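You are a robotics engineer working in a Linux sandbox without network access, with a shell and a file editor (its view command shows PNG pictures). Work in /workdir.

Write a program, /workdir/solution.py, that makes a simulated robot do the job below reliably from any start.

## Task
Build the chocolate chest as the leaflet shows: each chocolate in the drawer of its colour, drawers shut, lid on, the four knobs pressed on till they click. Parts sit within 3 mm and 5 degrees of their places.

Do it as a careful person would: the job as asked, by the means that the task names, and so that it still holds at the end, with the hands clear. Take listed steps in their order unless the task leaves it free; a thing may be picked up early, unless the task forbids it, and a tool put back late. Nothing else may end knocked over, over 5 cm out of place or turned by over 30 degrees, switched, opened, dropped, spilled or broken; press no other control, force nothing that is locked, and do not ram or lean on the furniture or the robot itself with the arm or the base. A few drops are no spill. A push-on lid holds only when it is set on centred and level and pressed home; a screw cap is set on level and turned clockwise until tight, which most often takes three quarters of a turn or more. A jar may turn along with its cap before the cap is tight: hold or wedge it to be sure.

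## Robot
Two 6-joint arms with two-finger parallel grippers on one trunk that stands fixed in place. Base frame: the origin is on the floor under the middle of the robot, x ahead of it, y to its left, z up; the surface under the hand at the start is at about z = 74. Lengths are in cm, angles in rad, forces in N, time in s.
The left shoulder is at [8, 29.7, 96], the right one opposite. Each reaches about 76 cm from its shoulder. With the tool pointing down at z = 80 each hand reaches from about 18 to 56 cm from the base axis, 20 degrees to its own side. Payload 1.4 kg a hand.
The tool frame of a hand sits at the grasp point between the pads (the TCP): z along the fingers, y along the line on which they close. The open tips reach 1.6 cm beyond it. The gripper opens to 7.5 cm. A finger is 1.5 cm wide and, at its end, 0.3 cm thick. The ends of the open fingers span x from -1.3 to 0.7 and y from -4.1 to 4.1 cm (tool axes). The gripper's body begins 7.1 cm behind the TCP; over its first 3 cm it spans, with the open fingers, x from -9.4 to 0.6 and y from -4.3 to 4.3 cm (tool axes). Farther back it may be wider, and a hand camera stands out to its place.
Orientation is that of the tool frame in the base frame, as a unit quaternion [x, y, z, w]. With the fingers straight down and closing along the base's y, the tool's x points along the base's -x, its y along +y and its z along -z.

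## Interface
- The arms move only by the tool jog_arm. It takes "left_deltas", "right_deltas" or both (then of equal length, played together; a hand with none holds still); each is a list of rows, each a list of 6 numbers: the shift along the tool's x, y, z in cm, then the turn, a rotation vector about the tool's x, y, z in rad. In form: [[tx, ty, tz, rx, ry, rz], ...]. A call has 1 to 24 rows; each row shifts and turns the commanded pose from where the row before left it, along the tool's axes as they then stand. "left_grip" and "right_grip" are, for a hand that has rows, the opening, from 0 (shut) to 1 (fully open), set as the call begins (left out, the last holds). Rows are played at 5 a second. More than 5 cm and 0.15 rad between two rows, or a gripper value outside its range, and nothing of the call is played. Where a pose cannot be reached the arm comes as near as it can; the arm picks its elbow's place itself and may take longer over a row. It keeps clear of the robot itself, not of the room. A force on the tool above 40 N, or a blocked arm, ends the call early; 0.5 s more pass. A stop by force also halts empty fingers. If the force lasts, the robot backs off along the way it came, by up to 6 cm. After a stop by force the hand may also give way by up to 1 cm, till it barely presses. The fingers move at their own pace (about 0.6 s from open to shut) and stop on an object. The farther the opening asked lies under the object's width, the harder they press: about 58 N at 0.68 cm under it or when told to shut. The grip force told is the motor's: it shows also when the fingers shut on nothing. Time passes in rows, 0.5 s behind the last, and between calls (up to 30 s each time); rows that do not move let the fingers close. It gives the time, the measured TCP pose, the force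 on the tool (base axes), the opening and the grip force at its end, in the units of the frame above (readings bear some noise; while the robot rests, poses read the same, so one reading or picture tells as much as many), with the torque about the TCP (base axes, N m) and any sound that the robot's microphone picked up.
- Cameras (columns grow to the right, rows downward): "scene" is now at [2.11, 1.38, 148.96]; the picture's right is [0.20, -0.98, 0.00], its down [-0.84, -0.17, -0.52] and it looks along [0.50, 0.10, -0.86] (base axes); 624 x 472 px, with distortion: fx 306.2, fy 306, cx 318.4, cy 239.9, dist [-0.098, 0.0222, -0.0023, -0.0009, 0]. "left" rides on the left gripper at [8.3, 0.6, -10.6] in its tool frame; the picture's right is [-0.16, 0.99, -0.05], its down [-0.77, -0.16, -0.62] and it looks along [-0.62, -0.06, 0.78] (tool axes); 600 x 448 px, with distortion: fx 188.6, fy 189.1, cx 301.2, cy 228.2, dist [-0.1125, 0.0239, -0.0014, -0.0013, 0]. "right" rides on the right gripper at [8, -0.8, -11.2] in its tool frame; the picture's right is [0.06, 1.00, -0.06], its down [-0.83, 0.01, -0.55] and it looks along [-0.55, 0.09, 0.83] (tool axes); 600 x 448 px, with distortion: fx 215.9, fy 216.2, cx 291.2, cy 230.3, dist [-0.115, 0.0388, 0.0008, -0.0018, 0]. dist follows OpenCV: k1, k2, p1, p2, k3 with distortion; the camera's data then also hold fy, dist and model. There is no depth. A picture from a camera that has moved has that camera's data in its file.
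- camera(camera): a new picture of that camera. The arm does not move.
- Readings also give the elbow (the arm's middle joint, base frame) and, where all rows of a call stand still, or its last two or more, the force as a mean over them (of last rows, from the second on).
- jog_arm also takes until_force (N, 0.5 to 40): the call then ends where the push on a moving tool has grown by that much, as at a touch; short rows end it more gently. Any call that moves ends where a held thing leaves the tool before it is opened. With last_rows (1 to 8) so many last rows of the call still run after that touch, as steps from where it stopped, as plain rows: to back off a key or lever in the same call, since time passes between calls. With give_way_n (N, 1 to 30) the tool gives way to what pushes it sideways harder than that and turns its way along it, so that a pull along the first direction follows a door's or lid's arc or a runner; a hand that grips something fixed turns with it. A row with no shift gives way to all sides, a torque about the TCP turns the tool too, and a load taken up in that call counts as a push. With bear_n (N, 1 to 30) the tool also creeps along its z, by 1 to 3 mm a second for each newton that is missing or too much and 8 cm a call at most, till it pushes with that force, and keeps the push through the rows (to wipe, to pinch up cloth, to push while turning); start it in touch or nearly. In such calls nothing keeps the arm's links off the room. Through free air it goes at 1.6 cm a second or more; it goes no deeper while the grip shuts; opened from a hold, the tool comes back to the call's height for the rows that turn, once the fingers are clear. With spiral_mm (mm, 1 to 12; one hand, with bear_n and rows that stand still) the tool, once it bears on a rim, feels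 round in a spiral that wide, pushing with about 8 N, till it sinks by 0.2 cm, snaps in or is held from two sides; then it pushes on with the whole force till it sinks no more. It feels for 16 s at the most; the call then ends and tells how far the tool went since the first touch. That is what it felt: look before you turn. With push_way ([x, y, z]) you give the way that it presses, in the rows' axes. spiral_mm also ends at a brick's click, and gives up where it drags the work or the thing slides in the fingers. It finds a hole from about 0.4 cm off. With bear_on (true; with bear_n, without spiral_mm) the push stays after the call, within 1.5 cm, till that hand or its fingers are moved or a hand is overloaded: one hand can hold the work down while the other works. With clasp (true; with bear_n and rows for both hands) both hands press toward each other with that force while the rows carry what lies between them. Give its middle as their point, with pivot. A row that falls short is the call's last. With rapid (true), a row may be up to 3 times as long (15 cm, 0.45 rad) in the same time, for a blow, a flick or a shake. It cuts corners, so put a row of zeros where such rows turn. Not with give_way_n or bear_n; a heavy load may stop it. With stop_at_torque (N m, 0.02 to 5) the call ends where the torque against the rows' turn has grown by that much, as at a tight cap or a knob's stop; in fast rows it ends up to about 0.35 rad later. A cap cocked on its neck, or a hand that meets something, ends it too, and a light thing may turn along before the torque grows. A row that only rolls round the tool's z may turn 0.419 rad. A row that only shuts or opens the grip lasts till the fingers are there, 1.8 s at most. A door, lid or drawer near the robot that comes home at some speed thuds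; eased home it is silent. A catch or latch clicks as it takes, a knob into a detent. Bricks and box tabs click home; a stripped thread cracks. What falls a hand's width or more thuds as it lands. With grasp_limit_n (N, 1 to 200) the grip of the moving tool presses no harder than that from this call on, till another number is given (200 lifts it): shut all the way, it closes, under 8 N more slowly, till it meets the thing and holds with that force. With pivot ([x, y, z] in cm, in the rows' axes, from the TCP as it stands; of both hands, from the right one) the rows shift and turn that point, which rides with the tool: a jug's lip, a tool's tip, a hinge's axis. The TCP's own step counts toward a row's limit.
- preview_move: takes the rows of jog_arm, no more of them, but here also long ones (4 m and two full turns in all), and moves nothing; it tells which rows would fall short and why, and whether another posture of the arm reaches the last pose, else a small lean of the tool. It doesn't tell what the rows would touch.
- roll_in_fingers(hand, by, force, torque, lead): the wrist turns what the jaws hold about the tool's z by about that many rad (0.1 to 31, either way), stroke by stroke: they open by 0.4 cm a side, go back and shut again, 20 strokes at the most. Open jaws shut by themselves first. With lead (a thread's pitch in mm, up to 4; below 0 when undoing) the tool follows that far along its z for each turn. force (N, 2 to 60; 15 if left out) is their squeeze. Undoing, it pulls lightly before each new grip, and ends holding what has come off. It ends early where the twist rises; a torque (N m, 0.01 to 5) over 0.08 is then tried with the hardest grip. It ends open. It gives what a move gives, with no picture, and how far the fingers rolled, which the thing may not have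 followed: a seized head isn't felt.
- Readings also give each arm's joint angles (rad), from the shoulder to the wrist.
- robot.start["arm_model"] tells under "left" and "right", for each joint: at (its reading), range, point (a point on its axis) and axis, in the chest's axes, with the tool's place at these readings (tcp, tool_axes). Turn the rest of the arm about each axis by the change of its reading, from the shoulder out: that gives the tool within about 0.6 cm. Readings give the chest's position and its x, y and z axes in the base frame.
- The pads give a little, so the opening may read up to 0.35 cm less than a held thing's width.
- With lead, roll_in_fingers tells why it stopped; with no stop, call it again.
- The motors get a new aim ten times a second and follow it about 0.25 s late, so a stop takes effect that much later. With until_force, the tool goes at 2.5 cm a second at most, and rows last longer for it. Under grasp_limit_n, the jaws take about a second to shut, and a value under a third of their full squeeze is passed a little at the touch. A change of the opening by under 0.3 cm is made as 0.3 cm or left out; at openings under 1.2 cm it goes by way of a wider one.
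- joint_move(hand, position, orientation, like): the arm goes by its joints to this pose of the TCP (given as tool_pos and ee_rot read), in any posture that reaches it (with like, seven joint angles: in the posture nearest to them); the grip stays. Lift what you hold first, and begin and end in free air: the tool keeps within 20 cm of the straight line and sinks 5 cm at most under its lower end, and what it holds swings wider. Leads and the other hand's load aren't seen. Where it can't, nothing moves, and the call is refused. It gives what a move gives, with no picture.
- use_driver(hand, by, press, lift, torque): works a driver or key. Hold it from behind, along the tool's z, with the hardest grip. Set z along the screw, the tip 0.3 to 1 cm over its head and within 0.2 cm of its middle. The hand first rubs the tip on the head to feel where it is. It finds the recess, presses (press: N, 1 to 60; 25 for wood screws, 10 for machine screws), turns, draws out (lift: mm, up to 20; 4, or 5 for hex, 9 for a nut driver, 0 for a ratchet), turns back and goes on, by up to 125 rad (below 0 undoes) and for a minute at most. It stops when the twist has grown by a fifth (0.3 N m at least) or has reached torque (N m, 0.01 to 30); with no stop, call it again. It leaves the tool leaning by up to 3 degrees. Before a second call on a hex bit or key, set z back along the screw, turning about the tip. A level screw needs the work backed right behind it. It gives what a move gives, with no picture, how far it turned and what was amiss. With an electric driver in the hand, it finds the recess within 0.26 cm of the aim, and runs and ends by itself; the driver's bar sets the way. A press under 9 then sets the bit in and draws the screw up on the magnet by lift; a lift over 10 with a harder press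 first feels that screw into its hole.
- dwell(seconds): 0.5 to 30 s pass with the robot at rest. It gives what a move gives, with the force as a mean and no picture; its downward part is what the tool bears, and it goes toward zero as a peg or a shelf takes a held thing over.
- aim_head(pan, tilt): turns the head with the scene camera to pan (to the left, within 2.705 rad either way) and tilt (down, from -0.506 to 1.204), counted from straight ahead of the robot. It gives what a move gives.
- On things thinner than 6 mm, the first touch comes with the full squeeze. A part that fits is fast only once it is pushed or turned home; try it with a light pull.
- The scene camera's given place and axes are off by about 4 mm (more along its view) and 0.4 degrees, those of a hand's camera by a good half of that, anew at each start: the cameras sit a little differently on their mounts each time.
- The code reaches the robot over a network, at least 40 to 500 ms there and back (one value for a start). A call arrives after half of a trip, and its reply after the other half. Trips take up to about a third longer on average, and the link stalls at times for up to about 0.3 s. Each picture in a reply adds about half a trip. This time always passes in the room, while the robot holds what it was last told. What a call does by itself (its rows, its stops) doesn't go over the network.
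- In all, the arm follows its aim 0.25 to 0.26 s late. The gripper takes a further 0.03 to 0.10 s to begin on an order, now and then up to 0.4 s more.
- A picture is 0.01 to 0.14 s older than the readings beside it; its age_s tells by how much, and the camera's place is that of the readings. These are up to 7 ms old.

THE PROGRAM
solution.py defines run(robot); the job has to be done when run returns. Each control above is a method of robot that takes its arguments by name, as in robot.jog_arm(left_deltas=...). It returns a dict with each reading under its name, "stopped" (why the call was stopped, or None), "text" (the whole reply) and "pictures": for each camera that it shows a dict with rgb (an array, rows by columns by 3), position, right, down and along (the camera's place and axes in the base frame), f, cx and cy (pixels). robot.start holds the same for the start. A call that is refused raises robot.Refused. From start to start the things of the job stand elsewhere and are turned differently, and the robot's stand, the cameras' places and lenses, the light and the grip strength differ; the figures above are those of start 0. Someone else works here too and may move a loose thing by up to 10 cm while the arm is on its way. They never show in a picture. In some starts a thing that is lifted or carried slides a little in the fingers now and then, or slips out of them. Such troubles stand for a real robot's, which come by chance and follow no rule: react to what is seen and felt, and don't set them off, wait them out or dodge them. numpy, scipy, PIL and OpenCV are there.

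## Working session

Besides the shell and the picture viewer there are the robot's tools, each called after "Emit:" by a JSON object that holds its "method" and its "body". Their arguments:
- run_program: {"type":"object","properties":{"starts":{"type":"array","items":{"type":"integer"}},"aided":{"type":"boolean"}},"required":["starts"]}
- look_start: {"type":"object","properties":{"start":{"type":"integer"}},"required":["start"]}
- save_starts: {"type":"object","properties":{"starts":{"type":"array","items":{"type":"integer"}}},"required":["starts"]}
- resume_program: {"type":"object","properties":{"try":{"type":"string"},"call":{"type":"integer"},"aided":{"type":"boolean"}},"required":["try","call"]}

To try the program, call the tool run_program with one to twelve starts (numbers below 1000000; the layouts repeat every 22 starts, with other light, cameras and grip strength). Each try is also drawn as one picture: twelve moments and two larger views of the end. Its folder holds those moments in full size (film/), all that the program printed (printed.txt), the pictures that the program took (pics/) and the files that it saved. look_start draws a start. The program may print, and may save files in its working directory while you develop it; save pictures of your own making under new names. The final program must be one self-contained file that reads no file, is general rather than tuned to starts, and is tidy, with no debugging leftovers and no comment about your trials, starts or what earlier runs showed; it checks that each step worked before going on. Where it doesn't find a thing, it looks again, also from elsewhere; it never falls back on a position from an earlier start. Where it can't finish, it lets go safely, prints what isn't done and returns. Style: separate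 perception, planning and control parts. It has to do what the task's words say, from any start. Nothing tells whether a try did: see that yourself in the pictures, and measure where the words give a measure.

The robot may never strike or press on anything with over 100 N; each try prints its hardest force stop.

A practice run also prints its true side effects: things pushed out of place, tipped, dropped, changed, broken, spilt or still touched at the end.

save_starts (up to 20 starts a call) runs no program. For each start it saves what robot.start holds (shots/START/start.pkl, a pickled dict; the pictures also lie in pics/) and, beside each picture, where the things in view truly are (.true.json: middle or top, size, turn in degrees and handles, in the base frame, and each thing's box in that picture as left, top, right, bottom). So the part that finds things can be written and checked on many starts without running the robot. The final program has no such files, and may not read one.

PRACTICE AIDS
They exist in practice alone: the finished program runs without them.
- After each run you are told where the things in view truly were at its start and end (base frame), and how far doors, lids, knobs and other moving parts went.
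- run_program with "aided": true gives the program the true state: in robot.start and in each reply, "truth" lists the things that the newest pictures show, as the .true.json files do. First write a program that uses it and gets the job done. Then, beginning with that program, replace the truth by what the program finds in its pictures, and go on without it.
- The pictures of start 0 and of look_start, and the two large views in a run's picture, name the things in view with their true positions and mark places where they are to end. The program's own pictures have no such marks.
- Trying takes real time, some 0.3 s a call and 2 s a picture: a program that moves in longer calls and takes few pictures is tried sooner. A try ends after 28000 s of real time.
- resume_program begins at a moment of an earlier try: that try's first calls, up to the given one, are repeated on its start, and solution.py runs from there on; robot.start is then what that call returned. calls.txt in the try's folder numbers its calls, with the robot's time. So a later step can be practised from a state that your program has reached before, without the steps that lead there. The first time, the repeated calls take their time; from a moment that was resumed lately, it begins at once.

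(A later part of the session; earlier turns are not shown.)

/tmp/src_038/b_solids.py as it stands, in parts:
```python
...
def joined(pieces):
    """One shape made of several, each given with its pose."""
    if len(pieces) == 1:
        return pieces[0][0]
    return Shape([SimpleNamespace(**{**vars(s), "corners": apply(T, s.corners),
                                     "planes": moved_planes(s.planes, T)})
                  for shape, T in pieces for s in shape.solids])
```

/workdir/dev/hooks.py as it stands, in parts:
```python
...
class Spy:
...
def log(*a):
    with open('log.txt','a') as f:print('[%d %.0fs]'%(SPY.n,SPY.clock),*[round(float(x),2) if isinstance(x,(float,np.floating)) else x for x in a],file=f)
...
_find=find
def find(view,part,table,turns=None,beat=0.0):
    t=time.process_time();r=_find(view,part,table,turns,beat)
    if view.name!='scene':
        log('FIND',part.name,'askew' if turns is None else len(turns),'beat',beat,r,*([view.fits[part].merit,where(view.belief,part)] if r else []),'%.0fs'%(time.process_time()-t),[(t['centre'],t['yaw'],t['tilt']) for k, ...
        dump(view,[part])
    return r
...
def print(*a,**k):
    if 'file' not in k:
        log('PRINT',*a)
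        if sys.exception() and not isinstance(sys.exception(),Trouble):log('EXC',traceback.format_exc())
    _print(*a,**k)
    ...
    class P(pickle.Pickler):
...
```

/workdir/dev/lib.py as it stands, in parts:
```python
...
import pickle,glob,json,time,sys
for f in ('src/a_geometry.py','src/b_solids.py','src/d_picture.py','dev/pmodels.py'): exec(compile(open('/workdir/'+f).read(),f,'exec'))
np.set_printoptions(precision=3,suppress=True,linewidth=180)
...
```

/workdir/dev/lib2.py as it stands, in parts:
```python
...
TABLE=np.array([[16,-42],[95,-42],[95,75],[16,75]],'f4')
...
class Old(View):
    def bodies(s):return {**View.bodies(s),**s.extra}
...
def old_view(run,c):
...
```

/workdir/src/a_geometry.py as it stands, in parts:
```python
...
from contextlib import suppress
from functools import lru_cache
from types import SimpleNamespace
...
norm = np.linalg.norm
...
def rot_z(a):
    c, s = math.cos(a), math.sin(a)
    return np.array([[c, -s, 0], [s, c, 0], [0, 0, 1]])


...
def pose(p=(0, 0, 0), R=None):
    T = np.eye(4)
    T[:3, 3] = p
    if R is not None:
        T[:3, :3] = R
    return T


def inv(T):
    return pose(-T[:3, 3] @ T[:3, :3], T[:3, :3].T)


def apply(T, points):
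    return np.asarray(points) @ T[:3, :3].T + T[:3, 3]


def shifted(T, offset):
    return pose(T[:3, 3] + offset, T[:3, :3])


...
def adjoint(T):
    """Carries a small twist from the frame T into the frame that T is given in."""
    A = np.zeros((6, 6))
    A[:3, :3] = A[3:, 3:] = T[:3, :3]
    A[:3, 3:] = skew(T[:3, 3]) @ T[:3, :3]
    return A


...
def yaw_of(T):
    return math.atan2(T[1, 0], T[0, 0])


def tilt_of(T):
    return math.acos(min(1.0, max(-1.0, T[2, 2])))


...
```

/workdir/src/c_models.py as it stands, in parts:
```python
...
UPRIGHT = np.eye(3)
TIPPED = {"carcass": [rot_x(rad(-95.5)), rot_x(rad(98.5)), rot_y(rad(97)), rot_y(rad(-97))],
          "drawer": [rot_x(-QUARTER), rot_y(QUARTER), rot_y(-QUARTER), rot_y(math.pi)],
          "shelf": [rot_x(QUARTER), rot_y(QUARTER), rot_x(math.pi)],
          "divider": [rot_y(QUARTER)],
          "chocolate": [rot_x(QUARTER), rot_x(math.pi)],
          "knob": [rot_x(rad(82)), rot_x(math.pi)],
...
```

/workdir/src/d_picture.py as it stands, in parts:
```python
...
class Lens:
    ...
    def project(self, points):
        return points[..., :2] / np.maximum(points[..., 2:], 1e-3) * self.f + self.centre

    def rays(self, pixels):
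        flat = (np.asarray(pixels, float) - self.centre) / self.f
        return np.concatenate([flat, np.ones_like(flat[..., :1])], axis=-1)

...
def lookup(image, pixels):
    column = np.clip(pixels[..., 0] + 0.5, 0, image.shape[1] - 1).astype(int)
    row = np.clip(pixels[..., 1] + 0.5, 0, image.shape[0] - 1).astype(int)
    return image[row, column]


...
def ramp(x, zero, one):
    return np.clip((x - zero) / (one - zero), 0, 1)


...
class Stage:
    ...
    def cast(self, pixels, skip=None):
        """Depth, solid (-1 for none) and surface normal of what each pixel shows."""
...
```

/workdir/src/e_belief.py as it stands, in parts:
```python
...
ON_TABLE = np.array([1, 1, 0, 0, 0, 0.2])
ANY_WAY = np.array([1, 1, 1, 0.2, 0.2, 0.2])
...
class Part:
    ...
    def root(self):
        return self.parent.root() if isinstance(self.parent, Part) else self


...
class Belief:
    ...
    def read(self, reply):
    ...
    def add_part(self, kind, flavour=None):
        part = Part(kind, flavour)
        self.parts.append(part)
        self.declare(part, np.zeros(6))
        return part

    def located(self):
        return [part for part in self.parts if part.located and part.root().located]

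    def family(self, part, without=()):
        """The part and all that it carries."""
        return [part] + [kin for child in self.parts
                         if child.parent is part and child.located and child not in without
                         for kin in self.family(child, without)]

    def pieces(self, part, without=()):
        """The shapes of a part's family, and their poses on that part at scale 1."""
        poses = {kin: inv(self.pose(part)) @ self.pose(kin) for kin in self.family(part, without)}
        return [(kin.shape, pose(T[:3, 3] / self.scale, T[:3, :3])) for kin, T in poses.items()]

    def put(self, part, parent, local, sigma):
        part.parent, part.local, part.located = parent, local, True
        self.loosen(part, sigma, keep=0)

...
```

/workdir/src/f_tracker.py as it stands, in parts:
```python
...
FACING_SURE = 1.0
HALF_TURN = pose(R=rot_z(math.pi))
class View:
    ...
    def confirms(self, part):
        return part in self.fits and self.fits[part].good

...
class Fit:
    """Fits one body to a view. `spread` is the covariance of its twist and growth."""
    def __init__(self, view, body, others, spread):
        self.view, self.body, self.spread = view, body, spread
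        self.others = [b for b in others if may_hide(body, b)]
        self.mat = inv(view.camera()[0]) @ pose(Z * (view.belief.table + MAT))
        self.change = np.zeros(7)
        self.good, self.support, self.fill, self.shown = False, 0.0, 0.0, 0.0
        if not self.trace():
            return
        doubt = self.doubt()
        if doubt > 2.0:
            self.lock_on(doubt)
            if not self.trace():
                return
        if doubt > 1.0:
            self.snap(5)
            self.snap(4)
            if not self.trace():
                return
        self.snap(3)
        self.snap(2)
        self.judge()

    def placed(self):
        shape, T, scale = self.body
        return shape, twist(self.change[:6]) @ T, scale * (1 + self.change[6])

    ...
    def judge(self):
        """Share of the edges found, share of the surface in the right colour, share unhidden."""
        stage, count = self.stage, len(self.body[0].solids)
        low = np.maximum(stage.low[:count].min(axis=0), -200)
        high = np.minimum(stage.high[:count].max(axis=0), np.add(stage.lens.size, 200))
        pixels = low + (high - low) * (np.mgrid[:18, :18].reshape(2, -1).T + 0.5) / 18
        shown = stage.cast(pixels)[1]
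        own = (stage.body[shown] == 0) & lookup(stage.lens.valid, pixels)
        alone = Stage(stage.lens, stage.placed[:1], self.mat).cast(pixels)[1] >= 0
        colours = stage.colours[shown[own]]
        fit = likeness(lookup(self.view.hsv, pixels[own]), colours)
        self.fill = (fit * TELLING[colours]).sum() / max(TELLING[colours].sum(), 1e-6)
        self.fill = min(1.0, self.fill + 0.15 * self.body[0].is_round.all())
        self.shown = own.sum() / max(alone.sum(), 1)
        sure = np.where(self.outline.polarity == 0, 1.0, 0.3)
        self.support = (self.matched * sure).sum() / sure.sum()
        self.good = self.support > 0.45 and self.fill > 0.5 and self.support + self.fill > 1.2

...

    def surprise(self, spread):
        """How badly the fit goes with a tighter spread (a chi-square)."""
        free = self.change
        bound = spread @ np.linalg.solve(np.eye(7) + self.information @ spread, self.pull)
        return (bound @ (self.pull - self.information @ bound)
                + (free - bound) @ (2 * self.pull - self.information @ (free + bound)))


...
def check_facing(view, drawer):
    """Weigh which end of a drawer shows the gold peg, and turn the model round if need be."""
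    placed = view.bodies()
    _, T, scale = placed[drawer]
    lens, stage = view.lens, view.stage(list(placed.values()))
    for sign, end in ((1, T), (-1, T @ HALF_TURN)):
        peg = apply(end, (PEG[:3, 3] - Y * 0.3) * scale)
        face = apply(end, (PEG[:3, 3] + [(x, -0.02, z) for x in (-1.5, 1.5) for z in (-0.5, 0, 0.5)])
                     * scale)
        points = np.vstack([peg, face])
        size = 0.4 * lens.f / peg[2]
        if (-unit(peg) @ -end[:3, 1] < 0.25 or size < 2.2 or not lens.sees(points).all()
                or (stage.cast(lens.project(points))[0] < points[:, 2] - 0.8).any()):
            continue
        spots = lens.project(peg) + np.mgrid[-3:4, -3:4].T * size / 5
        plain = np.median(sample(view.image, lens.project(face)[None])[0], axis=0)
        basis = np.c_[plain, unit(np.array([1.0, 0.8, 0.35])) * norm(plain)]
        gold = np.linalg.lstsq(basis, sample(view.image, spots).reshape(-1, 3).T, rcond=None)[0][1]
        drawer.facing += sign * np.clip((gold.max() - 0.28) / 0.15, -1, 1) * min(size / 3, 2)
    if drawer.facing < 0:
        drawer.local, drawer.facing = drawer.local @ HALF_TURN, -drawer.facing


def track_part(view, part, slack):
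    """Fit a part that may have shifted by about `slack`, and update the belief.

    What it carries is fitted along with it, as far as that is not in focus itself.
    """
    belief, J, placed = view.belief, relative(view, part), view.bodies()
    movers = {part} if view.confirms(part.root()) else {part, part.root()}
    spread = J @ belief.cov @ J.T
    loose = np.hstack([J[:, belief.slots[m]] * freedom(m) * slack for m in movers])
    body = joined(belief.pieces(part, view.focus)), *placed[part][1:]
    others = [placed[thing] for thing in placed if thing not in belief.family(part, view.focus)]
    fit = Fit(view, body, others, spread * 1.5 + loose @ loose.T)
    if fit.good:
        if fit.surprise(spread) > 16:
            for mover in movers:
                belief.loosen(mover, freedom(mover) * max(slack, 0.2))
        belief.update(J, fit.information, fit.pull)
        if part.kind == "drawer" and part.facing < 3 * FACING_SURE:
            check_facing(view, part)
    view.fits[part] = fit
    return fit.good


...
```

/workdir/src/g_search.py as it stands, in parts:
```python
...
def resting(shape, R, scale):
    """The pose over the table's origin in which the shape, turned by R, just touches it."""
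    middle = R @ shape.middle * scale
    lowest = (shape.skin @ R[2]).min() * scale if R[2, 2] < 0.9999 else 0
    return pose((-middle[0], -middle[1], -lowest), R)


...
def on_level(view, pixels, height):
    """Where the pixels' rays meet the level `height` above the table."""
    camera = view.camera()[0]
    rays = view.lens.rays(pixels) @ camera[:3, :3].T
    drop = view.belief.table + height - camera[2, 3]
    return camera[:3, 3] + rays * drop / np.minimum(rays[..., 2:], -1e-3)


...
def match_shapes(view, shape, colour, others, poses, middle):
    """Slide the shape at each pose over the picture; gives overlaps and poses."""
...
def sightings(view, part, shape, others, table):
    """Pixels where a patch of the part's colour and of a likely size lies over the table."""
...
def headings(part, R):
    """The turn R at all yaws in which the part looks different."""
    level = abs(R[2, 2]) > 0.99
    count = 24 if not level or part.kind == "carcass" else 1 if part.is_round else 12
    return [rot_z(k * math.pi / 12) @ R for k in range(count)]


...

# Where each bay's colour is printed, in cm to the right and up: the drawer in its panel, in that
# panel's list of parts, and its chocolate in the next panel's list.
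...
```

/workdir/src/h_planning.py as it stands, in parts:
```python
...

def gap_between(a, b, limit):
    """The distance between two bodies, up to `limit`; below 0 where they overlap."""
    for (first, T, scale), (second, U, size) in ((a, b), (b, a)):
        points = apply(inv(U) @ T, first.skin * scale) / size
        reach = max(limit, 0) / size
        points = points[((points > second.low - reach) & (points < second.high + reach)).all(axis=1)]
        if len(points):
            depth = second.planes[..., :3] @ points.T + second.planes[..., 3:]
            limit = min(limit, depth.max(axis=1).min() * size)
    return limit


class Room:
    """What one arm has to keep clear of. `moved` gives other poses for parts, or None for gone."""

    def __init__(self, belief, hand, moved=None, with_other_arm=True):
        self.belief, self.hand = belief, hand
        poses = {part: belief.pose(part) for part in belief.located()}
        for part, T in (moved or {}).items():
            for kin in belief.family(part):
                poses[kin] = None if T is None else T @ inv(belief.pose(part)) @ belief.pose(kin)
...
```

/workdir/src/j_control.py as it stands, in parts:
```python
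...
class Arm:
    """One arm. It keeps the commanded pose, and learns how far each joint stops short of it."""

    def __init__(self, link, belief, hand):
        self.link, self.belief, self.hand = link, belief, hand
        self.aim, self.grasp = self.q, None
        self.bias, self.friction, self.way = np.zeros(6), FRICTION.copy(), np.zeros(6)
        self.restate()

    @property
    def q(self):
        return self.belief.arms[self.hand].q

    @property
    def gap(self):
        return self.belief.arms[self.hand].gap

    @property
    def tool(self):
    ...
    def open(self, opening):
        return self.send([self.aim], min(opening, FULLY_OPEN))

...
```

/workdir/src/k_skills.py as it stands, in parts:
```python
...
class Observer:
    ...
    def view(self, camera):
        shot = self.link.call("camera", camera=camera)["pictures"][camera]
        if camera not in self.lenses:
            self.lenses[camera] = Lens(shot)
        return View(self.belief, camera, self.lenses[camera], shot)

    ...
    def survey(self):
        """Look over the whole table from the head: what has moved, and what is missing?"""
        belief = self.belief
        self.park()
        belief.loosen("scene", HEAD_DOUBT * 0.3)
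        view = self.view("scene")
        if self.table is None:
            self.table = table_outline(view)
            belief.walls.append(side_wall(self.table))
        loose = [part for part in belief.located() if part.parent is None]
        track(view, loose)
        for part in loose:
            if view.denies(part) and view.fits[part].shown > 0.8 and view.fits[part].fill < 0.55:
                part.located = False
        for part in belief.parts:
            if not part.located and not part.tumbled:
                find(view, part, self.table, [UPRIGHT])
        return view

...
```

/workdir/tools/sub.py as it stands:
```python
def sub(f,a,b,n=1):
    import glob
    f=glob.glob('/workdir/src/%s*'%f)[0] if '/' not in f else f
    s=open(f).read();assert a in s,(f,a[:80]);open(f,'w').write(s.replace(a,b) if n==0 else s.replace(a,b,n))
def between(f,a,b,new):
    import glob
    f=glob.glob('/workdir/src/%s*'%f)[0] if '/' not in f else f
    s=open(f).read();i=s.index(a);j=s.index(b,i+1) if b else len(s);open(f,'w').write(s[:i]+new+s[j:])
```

View /tmp/ov.png

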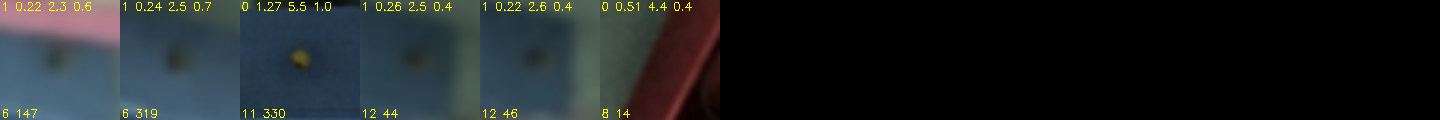

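```bash
cd /workdir; cat > /tmp/p.py <<'E'
exec(open('/workdir/tools/sub.py').read())
sub('f_','''        self.good, self.support, self.fill, self.shown = False, 0.0, 0.0, 0.0''','''        self.good, self.support, self.fill, self.shown, self.surface = False, 0.0, 0.0, 0.0, None''')
sub('f_','''        self.shown = own.sum() / max(alone.sum(), 1)''','''        self.shown, self.surface = own.sum() / max(alone.sum(), 1), pixels[own]''')
between('f_','''    @property
    def merit''','    def surprise','''    def mottle(self):
        """Share of the flat faces that is much darker or lighter than the rest of its face."""
        stage = self.stage
        depth, shown, normals = stage.cast(self.surface)
        distance = np.sum(stage.lens.rays(self.surface) * normals, axis=1) * depth
        faces = np.unique(np.c_[stage.colours[shown], normals, distance].round(2), axis=0,
                          return_inverse=True)[1].ravel()
        light = np.log(lookup(self.view.hsv, self.surface)[:, 2] + 10)
        usual = np.array([np.median(light[faces == face]) for face in range(faces.max() + 1)])
        return np.mean(ramp(abs(light - usual[faces]), 0.1, 0.3) * ~self.body[0].is_round[shown])

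    @cached_property
    def merit(self):
        return self.support + self.fill - self.mottle() if self.good else 0.0

''')
sub('a_','from functools import lru_cache','from functools import cached_property, lru_cache')
sub('f_','''        spots = lens.project(peg) + np.mgrid[-3:4, -3:4].T * size / 5''','''        spots = lens.project(peg) + np.mgrid[-5:6, -5:6].T * size / 5''')
sub('f_','''        drawer.facing += sign * np.clip((gold.max() - 0.28) / 0.15, -1, 1) * min(size / 3, 2)
    if drawer.facing < 0:
        drawer.local, drawer.facing = drawer.local @ HALF_TURN, -drawer.facing''','''        gold = gold.reshape(11, 11) / (0.45 if drawer.flavour == "red" else 0.18)
        if gold[::10, ::10].max() < 1:
            drawer.facing += sign * np.clip(2 * gold[2:9, 2:9].max() - 2, -1, 1) * min(size / 3, 2)
    if drawer.facing < 0:
        drawer.local = drawer.local @ HALF_TURN
    drawer.facing = min(abs(drawer.facing), 2.5)''')
sub('f_','''        if part.kind == "drawer" and part.facing < 3 * FACING_SURE:''','''        if part.kind == "drawer" and part.root() is part:''')
between('g_','def find(','# Where each bay','''def levels_under(view, pixel, others):
    """Heights of what a thing that is seen at a pixel may lie on: the table, or other parts."""
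    pixels, camera = pixel + np.mgrid[-6:7:6, -6:7:6].reshape(2, -1).T, view.camera()[0]
    depth, shown, normals = view.stage(others).cast(pixels)
    heights = apply(camera, view.lens.rays(pixels) * depth[:, None])[:, 2] - view.belief.table
    return {0.0, *heights[(shown >= 0) & (normals @ camera[2, :3] > 0.99) & (heights < 12)].round(1)}


Guess = namedtuple("Guess", "score merit pose askew")


def weigh(view, shape, others, T, overlap, askew):
    """Fit a shape from the pose T on. Unless askew, it keeps its height and its side up."""
    belief, back = view.belief, inv(view.camera()[0])
    doubt = [0.9, 0.9, 0.9, 0.18, 0.18, 0.18] if askew else [0.6, 0.6, 0.3, 0.01, 0.01, 0.12]
    loose = np.vstack([adjoint(back @ pose(apply(T, shape.middle))) * doubt, np.zeros(6)])
    spread = loose @ loose.T + np.diag([0] * 6 + [belief.cov[0, 0]])
    fit = Fit(view, (shape, back @ T, belief.scale), others, spread)
    found = inv(back) @ fit.placed()[1]
    if not askew:
        pixel = view.lens.project(apply(back, found[:3, 3]))
        found = pose(on_level(view, pixel, T[2, 3] - belief.table),
                     rot_z(yaw_of(found @ inv(T))) @ T[:3, :3])
    return Guess(fit.merit + overlap / 2, fit.merit, found, askew)


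def guesses(view, part, table, turns):
    """Poses in which a view may show a part that lies in one of some ways, or (None) askew."""
    belief, scale, shape = view.belief, view.belief.scale, joined(view.belief.pieces(part))
    others = [body for thing, body in view.bodies().items() if thing not in belief.family(part)]
    groups = ([headings(part, R) for R in turns] if turns
              else Rotation.random(1200, random_state=0).as_matrix().reshape(4, -1, 3, 3))
    pixels, matches = list(sightings(view, part, shape, others, table)), []
    if part.located:
        expected = view.lens.project(apply(view.bodies()[part][1], shape.middle * scale))
        pixels = sorted(pixels, key=lambda pixel: norm(pixel - expected))[:1]
    for pixel, group in itertools.product(pixels, groups):
        rise = np.mean([apply(resting(shape, R, scale), shape.middle * scale)[2] for R in group[:20]])
        for level in levels_under(view, pixel, others) if turns and part.tumbled else [0]:
            middle = on_level(view, pixel, level + rise)
            poses = [pose(middle - R @ shape.middle * scale, R) for R in group]
            found = match_shapes(view, shape, part.colour, others, poses, middle)
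            matches += sorted(found, key=lambda match: -match[0])[:6 if turns else 15]
    matches = sorted(matches, key=lambda match: -match[0])[:8 * len(turns) if turns else 60]
    if part.located and matches and not turns:
        matches.append((matches[0][0], belief.pose(part)))
    weighed = [weigh(view, shape, others, T, overlap, not turns)
               for overlap, T in matches if overlap > 0.45]
    return [guess for guess in weighed if guess.merit]


def adopt(view, part, guess):
    sigma = ANY_WAY * 0.6 if guess.askew else ON_TABLE * 0.8
    view.belief.put(part, None, shifted(guess.pose, -Z * view.belief.table), sigma)
    part.facing = 0.0
    track_part(view, part, 0.0)


def find(view, part, table):
    """Search a view for a part that stands upright."""
    found = guesses(view, part, table, [UPRIGHT])
    if found:
        adopt(view, part, max(found, key=lambda guess: guess.score))


def is_alike(belief, part, T):
    """Whether a pose is about the one that is believed, leaving turns on the spot aside."""
    known, middle = belief.pose(part), part.shape.middle * belief.scale
    same_axis = abs(known[:3, 2] @ T[:3, 2]) if part.kind == "divider" else known[:3, 2] @ T[:3, 2]
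    return (part.located and norm(apply(known, middle) - apply(T, middle)) < 1.2 and same_axis > 0.95
            and (part.is_round or abs(known[:3, 1] @ T[:3, 1]) > 0.95))


def has_support(belief, part, T):
    """Whether there is anything that a part at T could lean on."""
    body = part.shape, T, belief.scale
    return any(gap_between(body, (p.shape, belief.pose(p), belief.scale), 1.0) < 0.8
               for p in belief.located() if p.root() is not part)


def make_out(view, part, table):
    """Search a close view for a part that may lie in any way. Plain ways get the preference."""
    def rank(guess):
        return (guess.score + 0.1 * (tilt_of(guess.pose) < 0.1) - 0.2 * guess.askew
                + 0.1 * (view.confirms(part) and is_alike(belief, part, guess.pose)))

    belief = view.belief
    found = guesses(view, part, table, [UPRIGHT, *TIPPED[part.kind]])
    if part.tumbled and all(guess.merit < 1.6 for guess in found):
        found += [guess for guess in guesses(view, part, table, None)
                  if guess.merit > 1.45 and has_support(belief, part, guess.pose)]
    best = max(found, key=rank, default=None)
    if best and not (view.confirms(part) and is_alike(belief, part, best.pose)):
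        adopt(view, part, best)
    return part.located and view.confirms(part)


''')
s=open('src/h_planning.py').read();i=s.index('def gap_between');j=s.index('class Room');g=s[i:j]
open('src/h_planning.py','w').write(s[:i]+s[j:]);open('src/b_solids.py','a').write('\n\n'+g.rstrip()+'\n')
sub('k_','find(view, part, self.table, [UPRIGHT])','find(view, part, self.table)')
E
python /tmp/p.py; cat > /tmp/t.py <<'E'
exec(open('/workdir/dev/lib2.py').read())
np.set_printoptions(precision=2,suppress=True)
def show(run,c,name,located=False):
    v=old_view(run,c);n=name
    if name=='knob':n=min((k for k in v.P if k.startswith('knob')),key=lambda k:not v.was[v.P[k]][2])
    p=v.P.get(n) or v.belief.add_part(*name.split()[::-1]);p.located=located;p.tumbled=True;t=time.time()
    G=guesses(v,p,TABLE,[UPRIGHT,*TIPPED[p.kind]]);seen={}
    for g in sorted(G,key=lambda g:-g.score):seen.setdefault((*g.pose[2,:3].round(1),round(g.pose[2,3]-v.belief.table,1)),g)
    print(run,c,name,'%.1fs'%(time.time()-t),' | '.join('%s %.2f %.2f'%(np.array(k),g.score,g.merit) for k,g in seen.items()))
    ok=make_out(v,p,TABLE);print('   ',ok,p.local[:3,3],p.local[2,:3],v.fits[p].merit if ok else 0)
if __name__=='__main__':
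  for a in [('040_start12',349,'green chocolate'),('040_start12',352,'green chocolate'),('040_start8',209,'red drawer')]+[('040_start11',c,'blue drawer') for c in (274,277,280,300,306,310)]+[('040_start10',c,'divider') for c in (173,176)]+[('040_start4',c,'knob') for c in (825,828,833,678,681)]:show(*a)
E
python /tmp/t.py 2>&1 | sed -E 's/  +/ /g; s/-0\. /0 /g; s/\. / /g'
```

```text
040_start12 349 green chocolate 0.2s [0 0 1 0.] 2.45 2.00 | [ 0 0 -1 2.1] 2.45 2.00 | [0 1 0 1.2] 2.45 2.00
 False [56.16 -4.3 0 ] [0 0 1.] 0
040_start12 352 green chocolate 0.2s [0 0 1 0.] 2.35 1.95 | [0 1 0 1.2] 2.33 1.94 | [ 0 0 -1 2.1] 2.29 1.88
 True [55.93 -4.36 0 ] [0 0 1.] 1.9473684210526314
040_start8 209 red drawer 1.1s [0 0 1 0.] 1.93 1.51 | [0 0 -1 3.1] 1.76 1.34 | [ 0 -1 0 3.1] 1.33 0.95 | [-1 0 0 2.5] 1.18 0.83 | [1 0 0 2.5] 1.06 0.72
 True [62.13 27.3 0 ] [0 0 1.] 1.5187751680671404
040_start11 274 blue drawer 1.7s [0 0 -1 3.4] 1.87 1.58 | [0 0 1 0.] 1.86 1.44 | [1 0 0 2.8] 1.30 0.99 | [-1 0 0 2.8] 1.29 0.98
 True [39.95 8.93 0 ] [0 0 1.] 1.4128821116126429
040_start11 277 blue drawer 1.5s [0 0 1 0.] 1.93 1.54 | [0 0 -1 3.4] 1.59 1.19 | [1 0 0 2.8] 1.16 0.84 | [-1 0 0 2.8] 0.96 0.64
 True [39.92 8.96 0 ] [0 0 1.] 1.5416328515646593
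040_start11 280 blue drawer 1.2s [0 0 -1 3.4] 2.00 1.63 | [0 0 1 0.] 1.96 1.60
 True [39.97 8.92 0 ] [0 0 1.] 1.5864878305566241
040_start11 300 blue drawer 1.0s [ 0 -1 0 3.5] 2.31 1.86 | [-1 0 0 2.8] 1.79 1.44 | [1 0 0 2.8] 1.74 1.36 | [0 0 -1 3.4] 1.52 1.14 | [0 0 1 0.] 1.49 1.20
 True [31.07 18.54 3.51] [ 0 -1 0.] 1.8118420997702709
040_start11 306 blue drawer 1.1s [ 0 -1 0 3.5] 2.32 1.88 | [1 0 0 2.8] 1.67 1.29 | [-1 0 0 2.8] 1.67 1.28 | [0 0 -1 3.4] 1.53 1.11
 True [31.09 18.47 3.51] [ 0 -1 0.] 1.884875811636448
040_start11 310 blue drawer 1.8s [ 0 -1 0 3.5] 2.23 1.79 | [0 0 -1 3.4] 1.83 1.45 | [0 0 1 0.] 1.73 1.35
 True [32.85 21.44 3.51] [ 0 -1 0.] 1.8175923749145153
040_start10 173 divider 0.5s [-1 0 0 0.9] 2.30 1.92
 True [44.23 7.48 0.94] [-1 0 0.] 1.928302988409996
040_start10 176 divider 0.7s [-1 0 0 0.9] 2.29 1.94
 True [42.18 4.56 0.94] [-1 0 0.] 1.9366651444286895
040_start4 825 knob 0.2s [0 1 0.1 0.8] 2.35 1.92 | [0 0 1 0.] 2.09 1.68 | [ 0 0 -1 1.9] 2.00 1.60
 True [ 23.94 -10.6 0.76] [0 0.99 0.14] 1.9387755102040818
040_start4 828 knob 0.2s [0 1 0.1 0.8] 2.37 1.96 | [ 0 0 -1 1.9] 2.12 1.70 | [0 0 1 0.] 1.88 1.48
 True [ 23.87 -10.47 0.76] [0 0.99 0.14] 1.939079913298289
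040_start4 833 knob 0.2s [0 1 0.1 0.8] 2.33 1.91 | [0 0 1 0.] 1.91 1.50 | [ 0 0 -1 1.9] 1.86 1.46
 True [ 23.86 -10.47 0.76] [0 0.99 0.14] 1.6666666666666665
040_start4 678 knob 0.3s [0 0 1 0.] 2.44 2.00 | [ 0 0 -1 1.9] 2.44 2.00 | [0 1 0.1 0.8] 1.90 1.50
 True [33.69 33.98 0 ] [0 0 1.] 2.0
040_start4 681 knob 0.4s [0 0 1 0.] 2.42 1.99 | [0 1 0.1 0.8] 2.27 1.85 | [ 0 0 -1 1.9] 2.01 1.61
 True [33.67 33.97 0 ] [0 0 1.] 2.0
```

```bash
cd /workdir && wc -l src/*.py dev/*.py tools/* && cat tools/build.sh && cat dev/hooks.py dev/x3.py dev/aid.py
```

```text
   211 src/a_geometry.py
    98 src/b_solids.py
   128 src/c_models.py
   245 src/d_picture.py
   218 src/e_belief.py
   266 src/f_tracker.py
   258 src/g_search.py
   355 src/h_planning.py
   122 src/i_ways.py
   261 src/j_control.py
   323 src/k_skills.py
   164 src/l_fitting.py
   143 src/m_job.py
    37 dev/aid.py
    35 dev/armerr.py
    74 dev/ba.py
    75 dev/base0.py
    22 dev/best.py
    26 dev/cols.py
    15 dev/cols2.py
    42 dev/e1.py
    27 dev/e2.py
    38 dev/e3.py
    45 dev/e4.py
    31 dev/e5.py
    22 dev/fine.py
    27 dev/fing.py
    74 dev/fitlib.py
   124 dev/hooks.py
    27 dev/kin0.py
     9 dev/leaf.py
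    29 dev/lib.py
    58 dev/lib2.py
    31 dev/pmodels.py
    30 dev/replay.py
    12 dev/t1.py
    10 dev/t2.py
    23 dev/tsurvey.py
     9 dev/x1.py
    14 dev/x10.py
     8 dev/x2.py
    10 dev/x3.py
    15 dev/x4.py
    14 dev/x5.py
    23 dev/x6.py
    12 dev/x7.py
    16 dev/x8.py
    26 dev/x9.py
     4 tools/build.sh
     5 tools/cat.py
     4 tools/crop.py
    13 tools/lay.py
     4 tools/lg.sh
    22 tools/lint.py
    16 tools/mont.py
    29 tools/ov.py
     9 tools/st.py
     8 tools/sub.py
    16 tools/sum.py
  4012 total
#!/bin/sh
cd /workdir; mkdir -p ck
if [ -n "$1" ]; then (echo 'import os;os.environ["OPENBLAS_NUM_THREADS"]="1"'; cat src/*.py dev/aid.py dev/hooks.py dev/$1.py) > solution.py; else cat src/*.py > solution.py; fi
python3 -m py_compile solution.py && wc -l solution.py

import pickle,os,time,sys,traceback
class Spy:
    def __init__(s,robot):s.r=robot;s.start=robot.start;s.Refused=robot.Refused;s.n=0;s.clock=robot.start.get('clock',0);s.truth=None
    def __getattr__(s,k):
        if k.startswith('__'):raise AttributeError(k)
        def f(**kw):
            s.n+=1
            try:r=getattr(s.r,k)(**kw)
            except s.Refused as e:s.n-=1;log('REFUSED',k,e);raise
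            s.clock=r.get('clock',s.clock);s.truth=r.get('truth',s.truth) if k=='camera' else s.truth
            if k!='camera':s.last=r
            if k=='camera':s.sum=int(np.asarray(r['pictures'][kw['camera']]['rgb']).sum(dtype='i8'))
            if r.get('stopped'):log('STOP',r['stopped'][:150])
            extra=[l for l in r['text'].split('\n') if l and not l.startswith(('clock','left','right','chest','head'))]
            if extra and k!='camera' and not r.get('stopped') and not (len(extra)==1 and 'stops so far' in extra[0]):log('TEXT',' | '.join(extra)[:260])
            return r
        return f
SPY=None
def log(*a):
    with open('log.txt','a') as f:print('[%d %.0fs]'%(SPY.n,SPY.clock),*[round(float(x),2) if isinstance(x,(float,np.floating)) else x for x in a],file=f)
def mm(T):return (untwist(T)*([10]*3+[57.3]*3)).round(1)
_track=track
def track(view,focus=(),**kw):
    B=view.belief;C0=view.camera()[0];before={p:p.local.copy() for p in focus}
    _track(view,focus,**kw)
    if view.name!='scene':
        log('look',view.name[0],mm(inv(C0)@view.camera()[0]),sum(f.good for f in view.fits.values()),*['| %s %s'%(p.name,'%d %.2f %.2f %.2f %s'%(f.good,f.support,f.fill,f.shown,mm(inv(before[p])@p.local)) if (f:=view.fits.get(p)) else 'unseen') for p in dict.fromkeys(focus)])
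    dump(view,focus)
def dump(view,focus):
    B=view.belief;os.makedirs('ov',exist_ok=True)
    placed=view.bodies()
    pickle.dump((view.name,view.lens.gain,view.told,inv(view.camera()[0])@pose(Z*(B.table+MAT)),B.arms[view.name].gap if view.name!='scene' else 0,
        [((k.kind,k.flavour) if isinstance(k,Part) else k,T,s,view.confirms(k),k in view.fits,k in focus) for k,(sh,T,s) in placed.items() if isinstance(k,Part) or k==view.name],SPY.sum,view.camera()[0],SPY.truth),open('ov/%03d.pkl'%SPY.n,'wb'))
def wrap_method(cls,name,pre=None,post=None):
    f=getattr(cls,name)
    def g(s,*a,**k):
        if pre:pre(s,*a,**k)
        r=f(s,*a,**k)
        if post:post(s,r,*a,**k)
        return r
    g.__name__=name;setattr(cls,name,g)
wrap_method(Worker,'approach',lambda s,a,p,g:log('PICK',p.name,a.hand,g.style,g.point,g.pitch,round(57.3*norm(rot_log(g.lean))),'at',where(s.belief,p)))
wrap_method(Worker,'take_hold',lambda s,a,p,g:log('gap',a.gap,'of',g.width*s.belief.scale,SPY.last[a.hand+'_grasp_force']))
wrap_method(Worker,'set_down',lambda s,a,p,T:log('SETDOWN',p.name,T[:2,3].round(),round(math.degrees(yaw_of(T))),T[2,:3].round(1)))
wrap_method(Observer,'survey',None,lambda s,r:log('SURVEY missing',[p.name for p in s.belief.parts if not p.located],'wall',s.belief.walls[0],'off',offs(s.belief)))
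wrap_method(Observer,'look_at',lambda s,p,*a,**k:log('LOOKAT',p.round()))
def where(B,p):
    T=B.pose(p);return '%s %d up %s'%((T[:3,3]-Z*B.table).round(1),math.degrees(yaw_of(T)),T[2,:3].round(1))
def offs(B):
    L=parse_truth(SPY.truth or []);out=[]
    for p in B.located():
        m=apply(B.pose(p),p.shape.middle*B.scale);c=[(norm(m-t['centre']),T) for k,T,t in L if k==p.name]
        if c:
            d,T=min(c,key=lambda x:x[0]);a=0 if p.is_round else abs(math.degrees(wrap(yaw_of(T)-yaw_of(B.pose(p)),math.pi*(1+(p.kind=='carcass')))))
            if d>1.5 or a>12:out.append('%s %.1f %d'%(p.name,d,a))
    return out
_find=find
def find(view,part,table,turns=None,beat=0.0):
    t=time.process_time();r=_find(view,part,table,turns,beat)
    if view.name!='scene':
        log('FIND',part.name,'askew' if turns is None else len(turns),'beat',beat,r,*([view.fits[part].merit,where(view.belief,part)] if r else []),'%.0fs'%(time.process_time()-t),[(t['centre'],t['yaw'],t['tilt']) for k,T,t in parse_truth(SPY.truth or []) if k==part.name and r][:2])
        dump(view,[part])
    return r
def true_seat(job,step):
    L=parse_truth(SPY.truth or []);B=job.belief;C=[T for k,T,t in L if k=='carcass']
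    if not C:return
    want=B.scaled(step.seat) if step.parent is job.carcass else B.scaled([s.seat for s in job.steps if s.part is step.parent][0])@B.scaled(step.seat)
    want=apply(want,step.part.shape.middle*B.scale)
    c=[((apply(inv(C[0]),t['centre'])-want)*10,t['tilt']) for k,T,t in L if k==step.part.name]
    if c:e,t=min(c,key=lambda x:norm(x[0]));log('TRUE',step.part.name,e.round(1),t)
def _steer(s,r,arm,p,par,local,pts,step):
    pl=s.place_on(par,local);R=s.belief.pose(par)[:3,:3];k=s.belief.scale
    e=(apply(s.belief.pose(p),pts*k)-apply(pl,pts*k))@R*10
    log('STEER',p.name,step.offset[1:3,3],r,e[0].round(1),e[-1].round(1),'F',np.round(SPY.last[arm.hand+'_ft_force']))
wrap_method(Fitter,'steer',None,_steer)
wrap_method(Fitter,'insert',None,lambda s,r,st:log('INSERTED',st.part.name,mm(inv(s.belief.scaled(st.seat))@st.part.local)))
wrap_method(Fitter,'push_home',None,lambda s,r,st:log('SHUT',st.part.name,mm(inv(s.belief.scaled(st.seat))@st.part.local)))
wrap_method(Builder,'fit',None,lambda s,r,st:true_seat(s,st))
wrap_method(Arm,'relax',lambda s:log('RELAX',s.hand,((s.aim-s.q)*1000).round()))
def _glide(s,r,poses,*a,**k):
    q=s.motors(poses[-1])
    log('  glide',s.hand[0],r,'left',mm(inv(poses[-1])@s.tool),'aim-q',((s.aim-s.q)*1000).round().astype(int),'way',getattr(s,'way',np.zeros(6)).astype(int),'dq',None if q is None else ((q-s.q)*1000).round().astype(int),'q2 %.2f'%s.q[2])
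wrap_method(Arm,'glide',None,_glide)
wrap_method(Arm,'nudge',None,lambda s,r,T,c:_glide(s,'nudge',[T]))
_print=print
def print(*a,**k):
    if 'file' not in k:
        log('PRINT',*a)
        if sys.exception() and not isinstance(sys.exception(),Trouble):log('EXC',traceback.format_exc())
    _print(*a,**k)
def checkpoint(job,name):
    job.arms['left'].send([job.arms['left'].aim]);job.link.robot=None
    class P(pickle.Pickler):
        def persistent_id(s,o):
            return o.__name__ if isinstance(o,type) and globals().get(o.__name__) is o and (o is Step or o.__module__==Part.__module__) else None
    f='/workdir/ck/%.1f_%.2f.pkl'%(SPY.clock,SPY.last['left_tool_pos'][0]);P(open(f,'wb')).dump((job,name,SPY.n))
    job.link.robot=SPY
    log('CHECKPOINT',name)
def refresh(job):
    for p in job.belief.parts:p.shape=shape_of(p.kind,p.flavour);[p.__dict__.setdefault(k,v) for k,v in vars(Part(p.kind,p.flavour)).items()]
    d=[s.part.flavour for s in job.steps if s.part.kind=='drawer'];job.steps=job.leaflet_steps([d[1],d[0],d[3],d[2]])
def restore(robot):
    import glob
    class U(pickle.Unpickler):
        def persistent_load(s,n):return globals()[n]
    key=lambda f:(lambda c,x:abs(c-robot.start['clock'])+5*abs(x-robot.start['left_tool_pos'][0]))(*map(float,os.path.basename(f)[:-4].split('_')))
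    f=min(sorted(glob.glob('/workdir/ck/*.pkl'),key=os.path.getmtime)[::-1],key=key);job,name,SPY.n=U(open(f,'rb')).load();log('RESTORED',f,name,key(f))
    job.link.robot=SPY;refresh(job)
    return job,name
def run(robot):
    global SPY
    SPY=Spy(robot);t0=time.process_time()
    job,name=restore(robot) if robot.start.get('clock',0)>1 else (Builder(SPY),None)
    try:experiment(job,name)
    except Exception:
        log(traceback.format_exc());_print(traceback.format_exc()[-700:])
    _print('cpu %.0f calls %d'%(time.process_time()-t0,SPY.n))
_clasp=clasp
def clasp(rest,forces):
    r=_clasp(rest,forces);log('CLASP',norm(list(forces.values())[0]),r,next(iter(rest)).link.clicks,*[mm(inv(forward(a.hand,q))@forward(a.hand,a.q)) for a,q in rest.items()]);return r
_rl=read_leaflet
def read_leaflet(v):
    r=_rl(v);log('LEAFLET',[(''.join(c[0] for c in o),round(s,2)) for o,s in Counter(r).most_common(2)]);return r
def experiment(job,name):
    if name is None:
        job.persist(job.prepare);log(job.belief.scale,job.belief.table);checkpoint(job,'-1')
    try:
        for n,step in list(enumerate(job.steps))[int(name)+1 if name else 0:]:
            job.persist(job.fit,step);checkpoint(job,str(n))
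        job.persist(job.check_front);[true_seat(job,s) for s in job.steps];print('DONE')
    except Trouble as t:print(t)
    job.clear_hands()
TRIES=5
np.set_printoptions(precision=2,suppress=True,linewidth=200)
def wrap(a,p=2*math.pi):return (a+p/2)%p-p/2
def parse_truth(tr):
    out=[]
    for t in tr:
        n=t['name'];w=n.split()
        k={'chest carcass':'carcass','gold divider':'divider','white shelf insert':'shelf','gold bow lid':'lid','gold drawer knob':'knob'}.get(n)
        if 'paper drawer' in n:k=w[0]+' drawer'
        if 'foil chocolate' in n:k=w[0]+' chocolate'
        if not k:continue
        T=pose([*t['centre'][:2],t['foot_top_z'][0]],rot_z(rad(t['yaw'])))
        if 'drawer' in k:T=T@pose([0,0.25,0])
        out.append((k,T,t))
    return out
def truth_scale(tr):
    ref={'carcass':[15,9.25,9.06],'shelf':[12.15,6.43,3.8],'lid':[13.75,8.0,3.18]}
    a=b=0
    for k,T,t in parse_truth(tr):
        if k in ref:a+=np.dot(ref[k],t['size']);b+=np.dot(ref[k],ref[k])
    return a/b
def overlay(view,zoom=2,focus=None,size=None):
    v=cv2.resize(np.clip(view.image[...,::-1],0,255).astype('u1'),None,fx=zoom,fy=zoom,interpolation=cv2.INTER_CUBIC)
    placed=view.bodies();st=view.stage(list(placed.values()));c=view.lens.centre
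    for i,k in enumerate(placed):
        if isinstance(k,tuple):continue
        o=st.outline(i,5/zoom+1)
        if k is focus and len(o.pixels):c=o.pixels.mean(0)
        col=(255,255,0) if view.confirms(k) else (0,0,255) if k in view.fits else (0,255,255)
        for u in o.pixels:
            u=np.round((u+.5)*zoom-.5).astype(int);v[u[1]:u[1]+1+(zoom>2),u[0]:u[0]+1+(zoom>2)]=col
    if size:
        x0,y0=(np.clip(c-size/2,0,np.array(view.lens.size)-size)*zoom).astype(int);v=v[y0:y0+int(size*zoom),x0:x0+int(size*zoom)]
    return np.ascontiguousarray(v[::-1,::-1] if view.name!='scene' else v)
def grid(ims,cols,f):
    H=max(i.shape[0] for i in ims);W=max(i.shape[1] for i in ims);M=np.zeros((-(-len(ims)//cols)*H,cols*W,3),'u1')
    for k,i in enumerate(ims): M[k//cols*H:k//cols*H+i.shape[0],k%cols*W:k%cols*W+i.shape[1]]=i
    cv2.imwrite(f,M)
```

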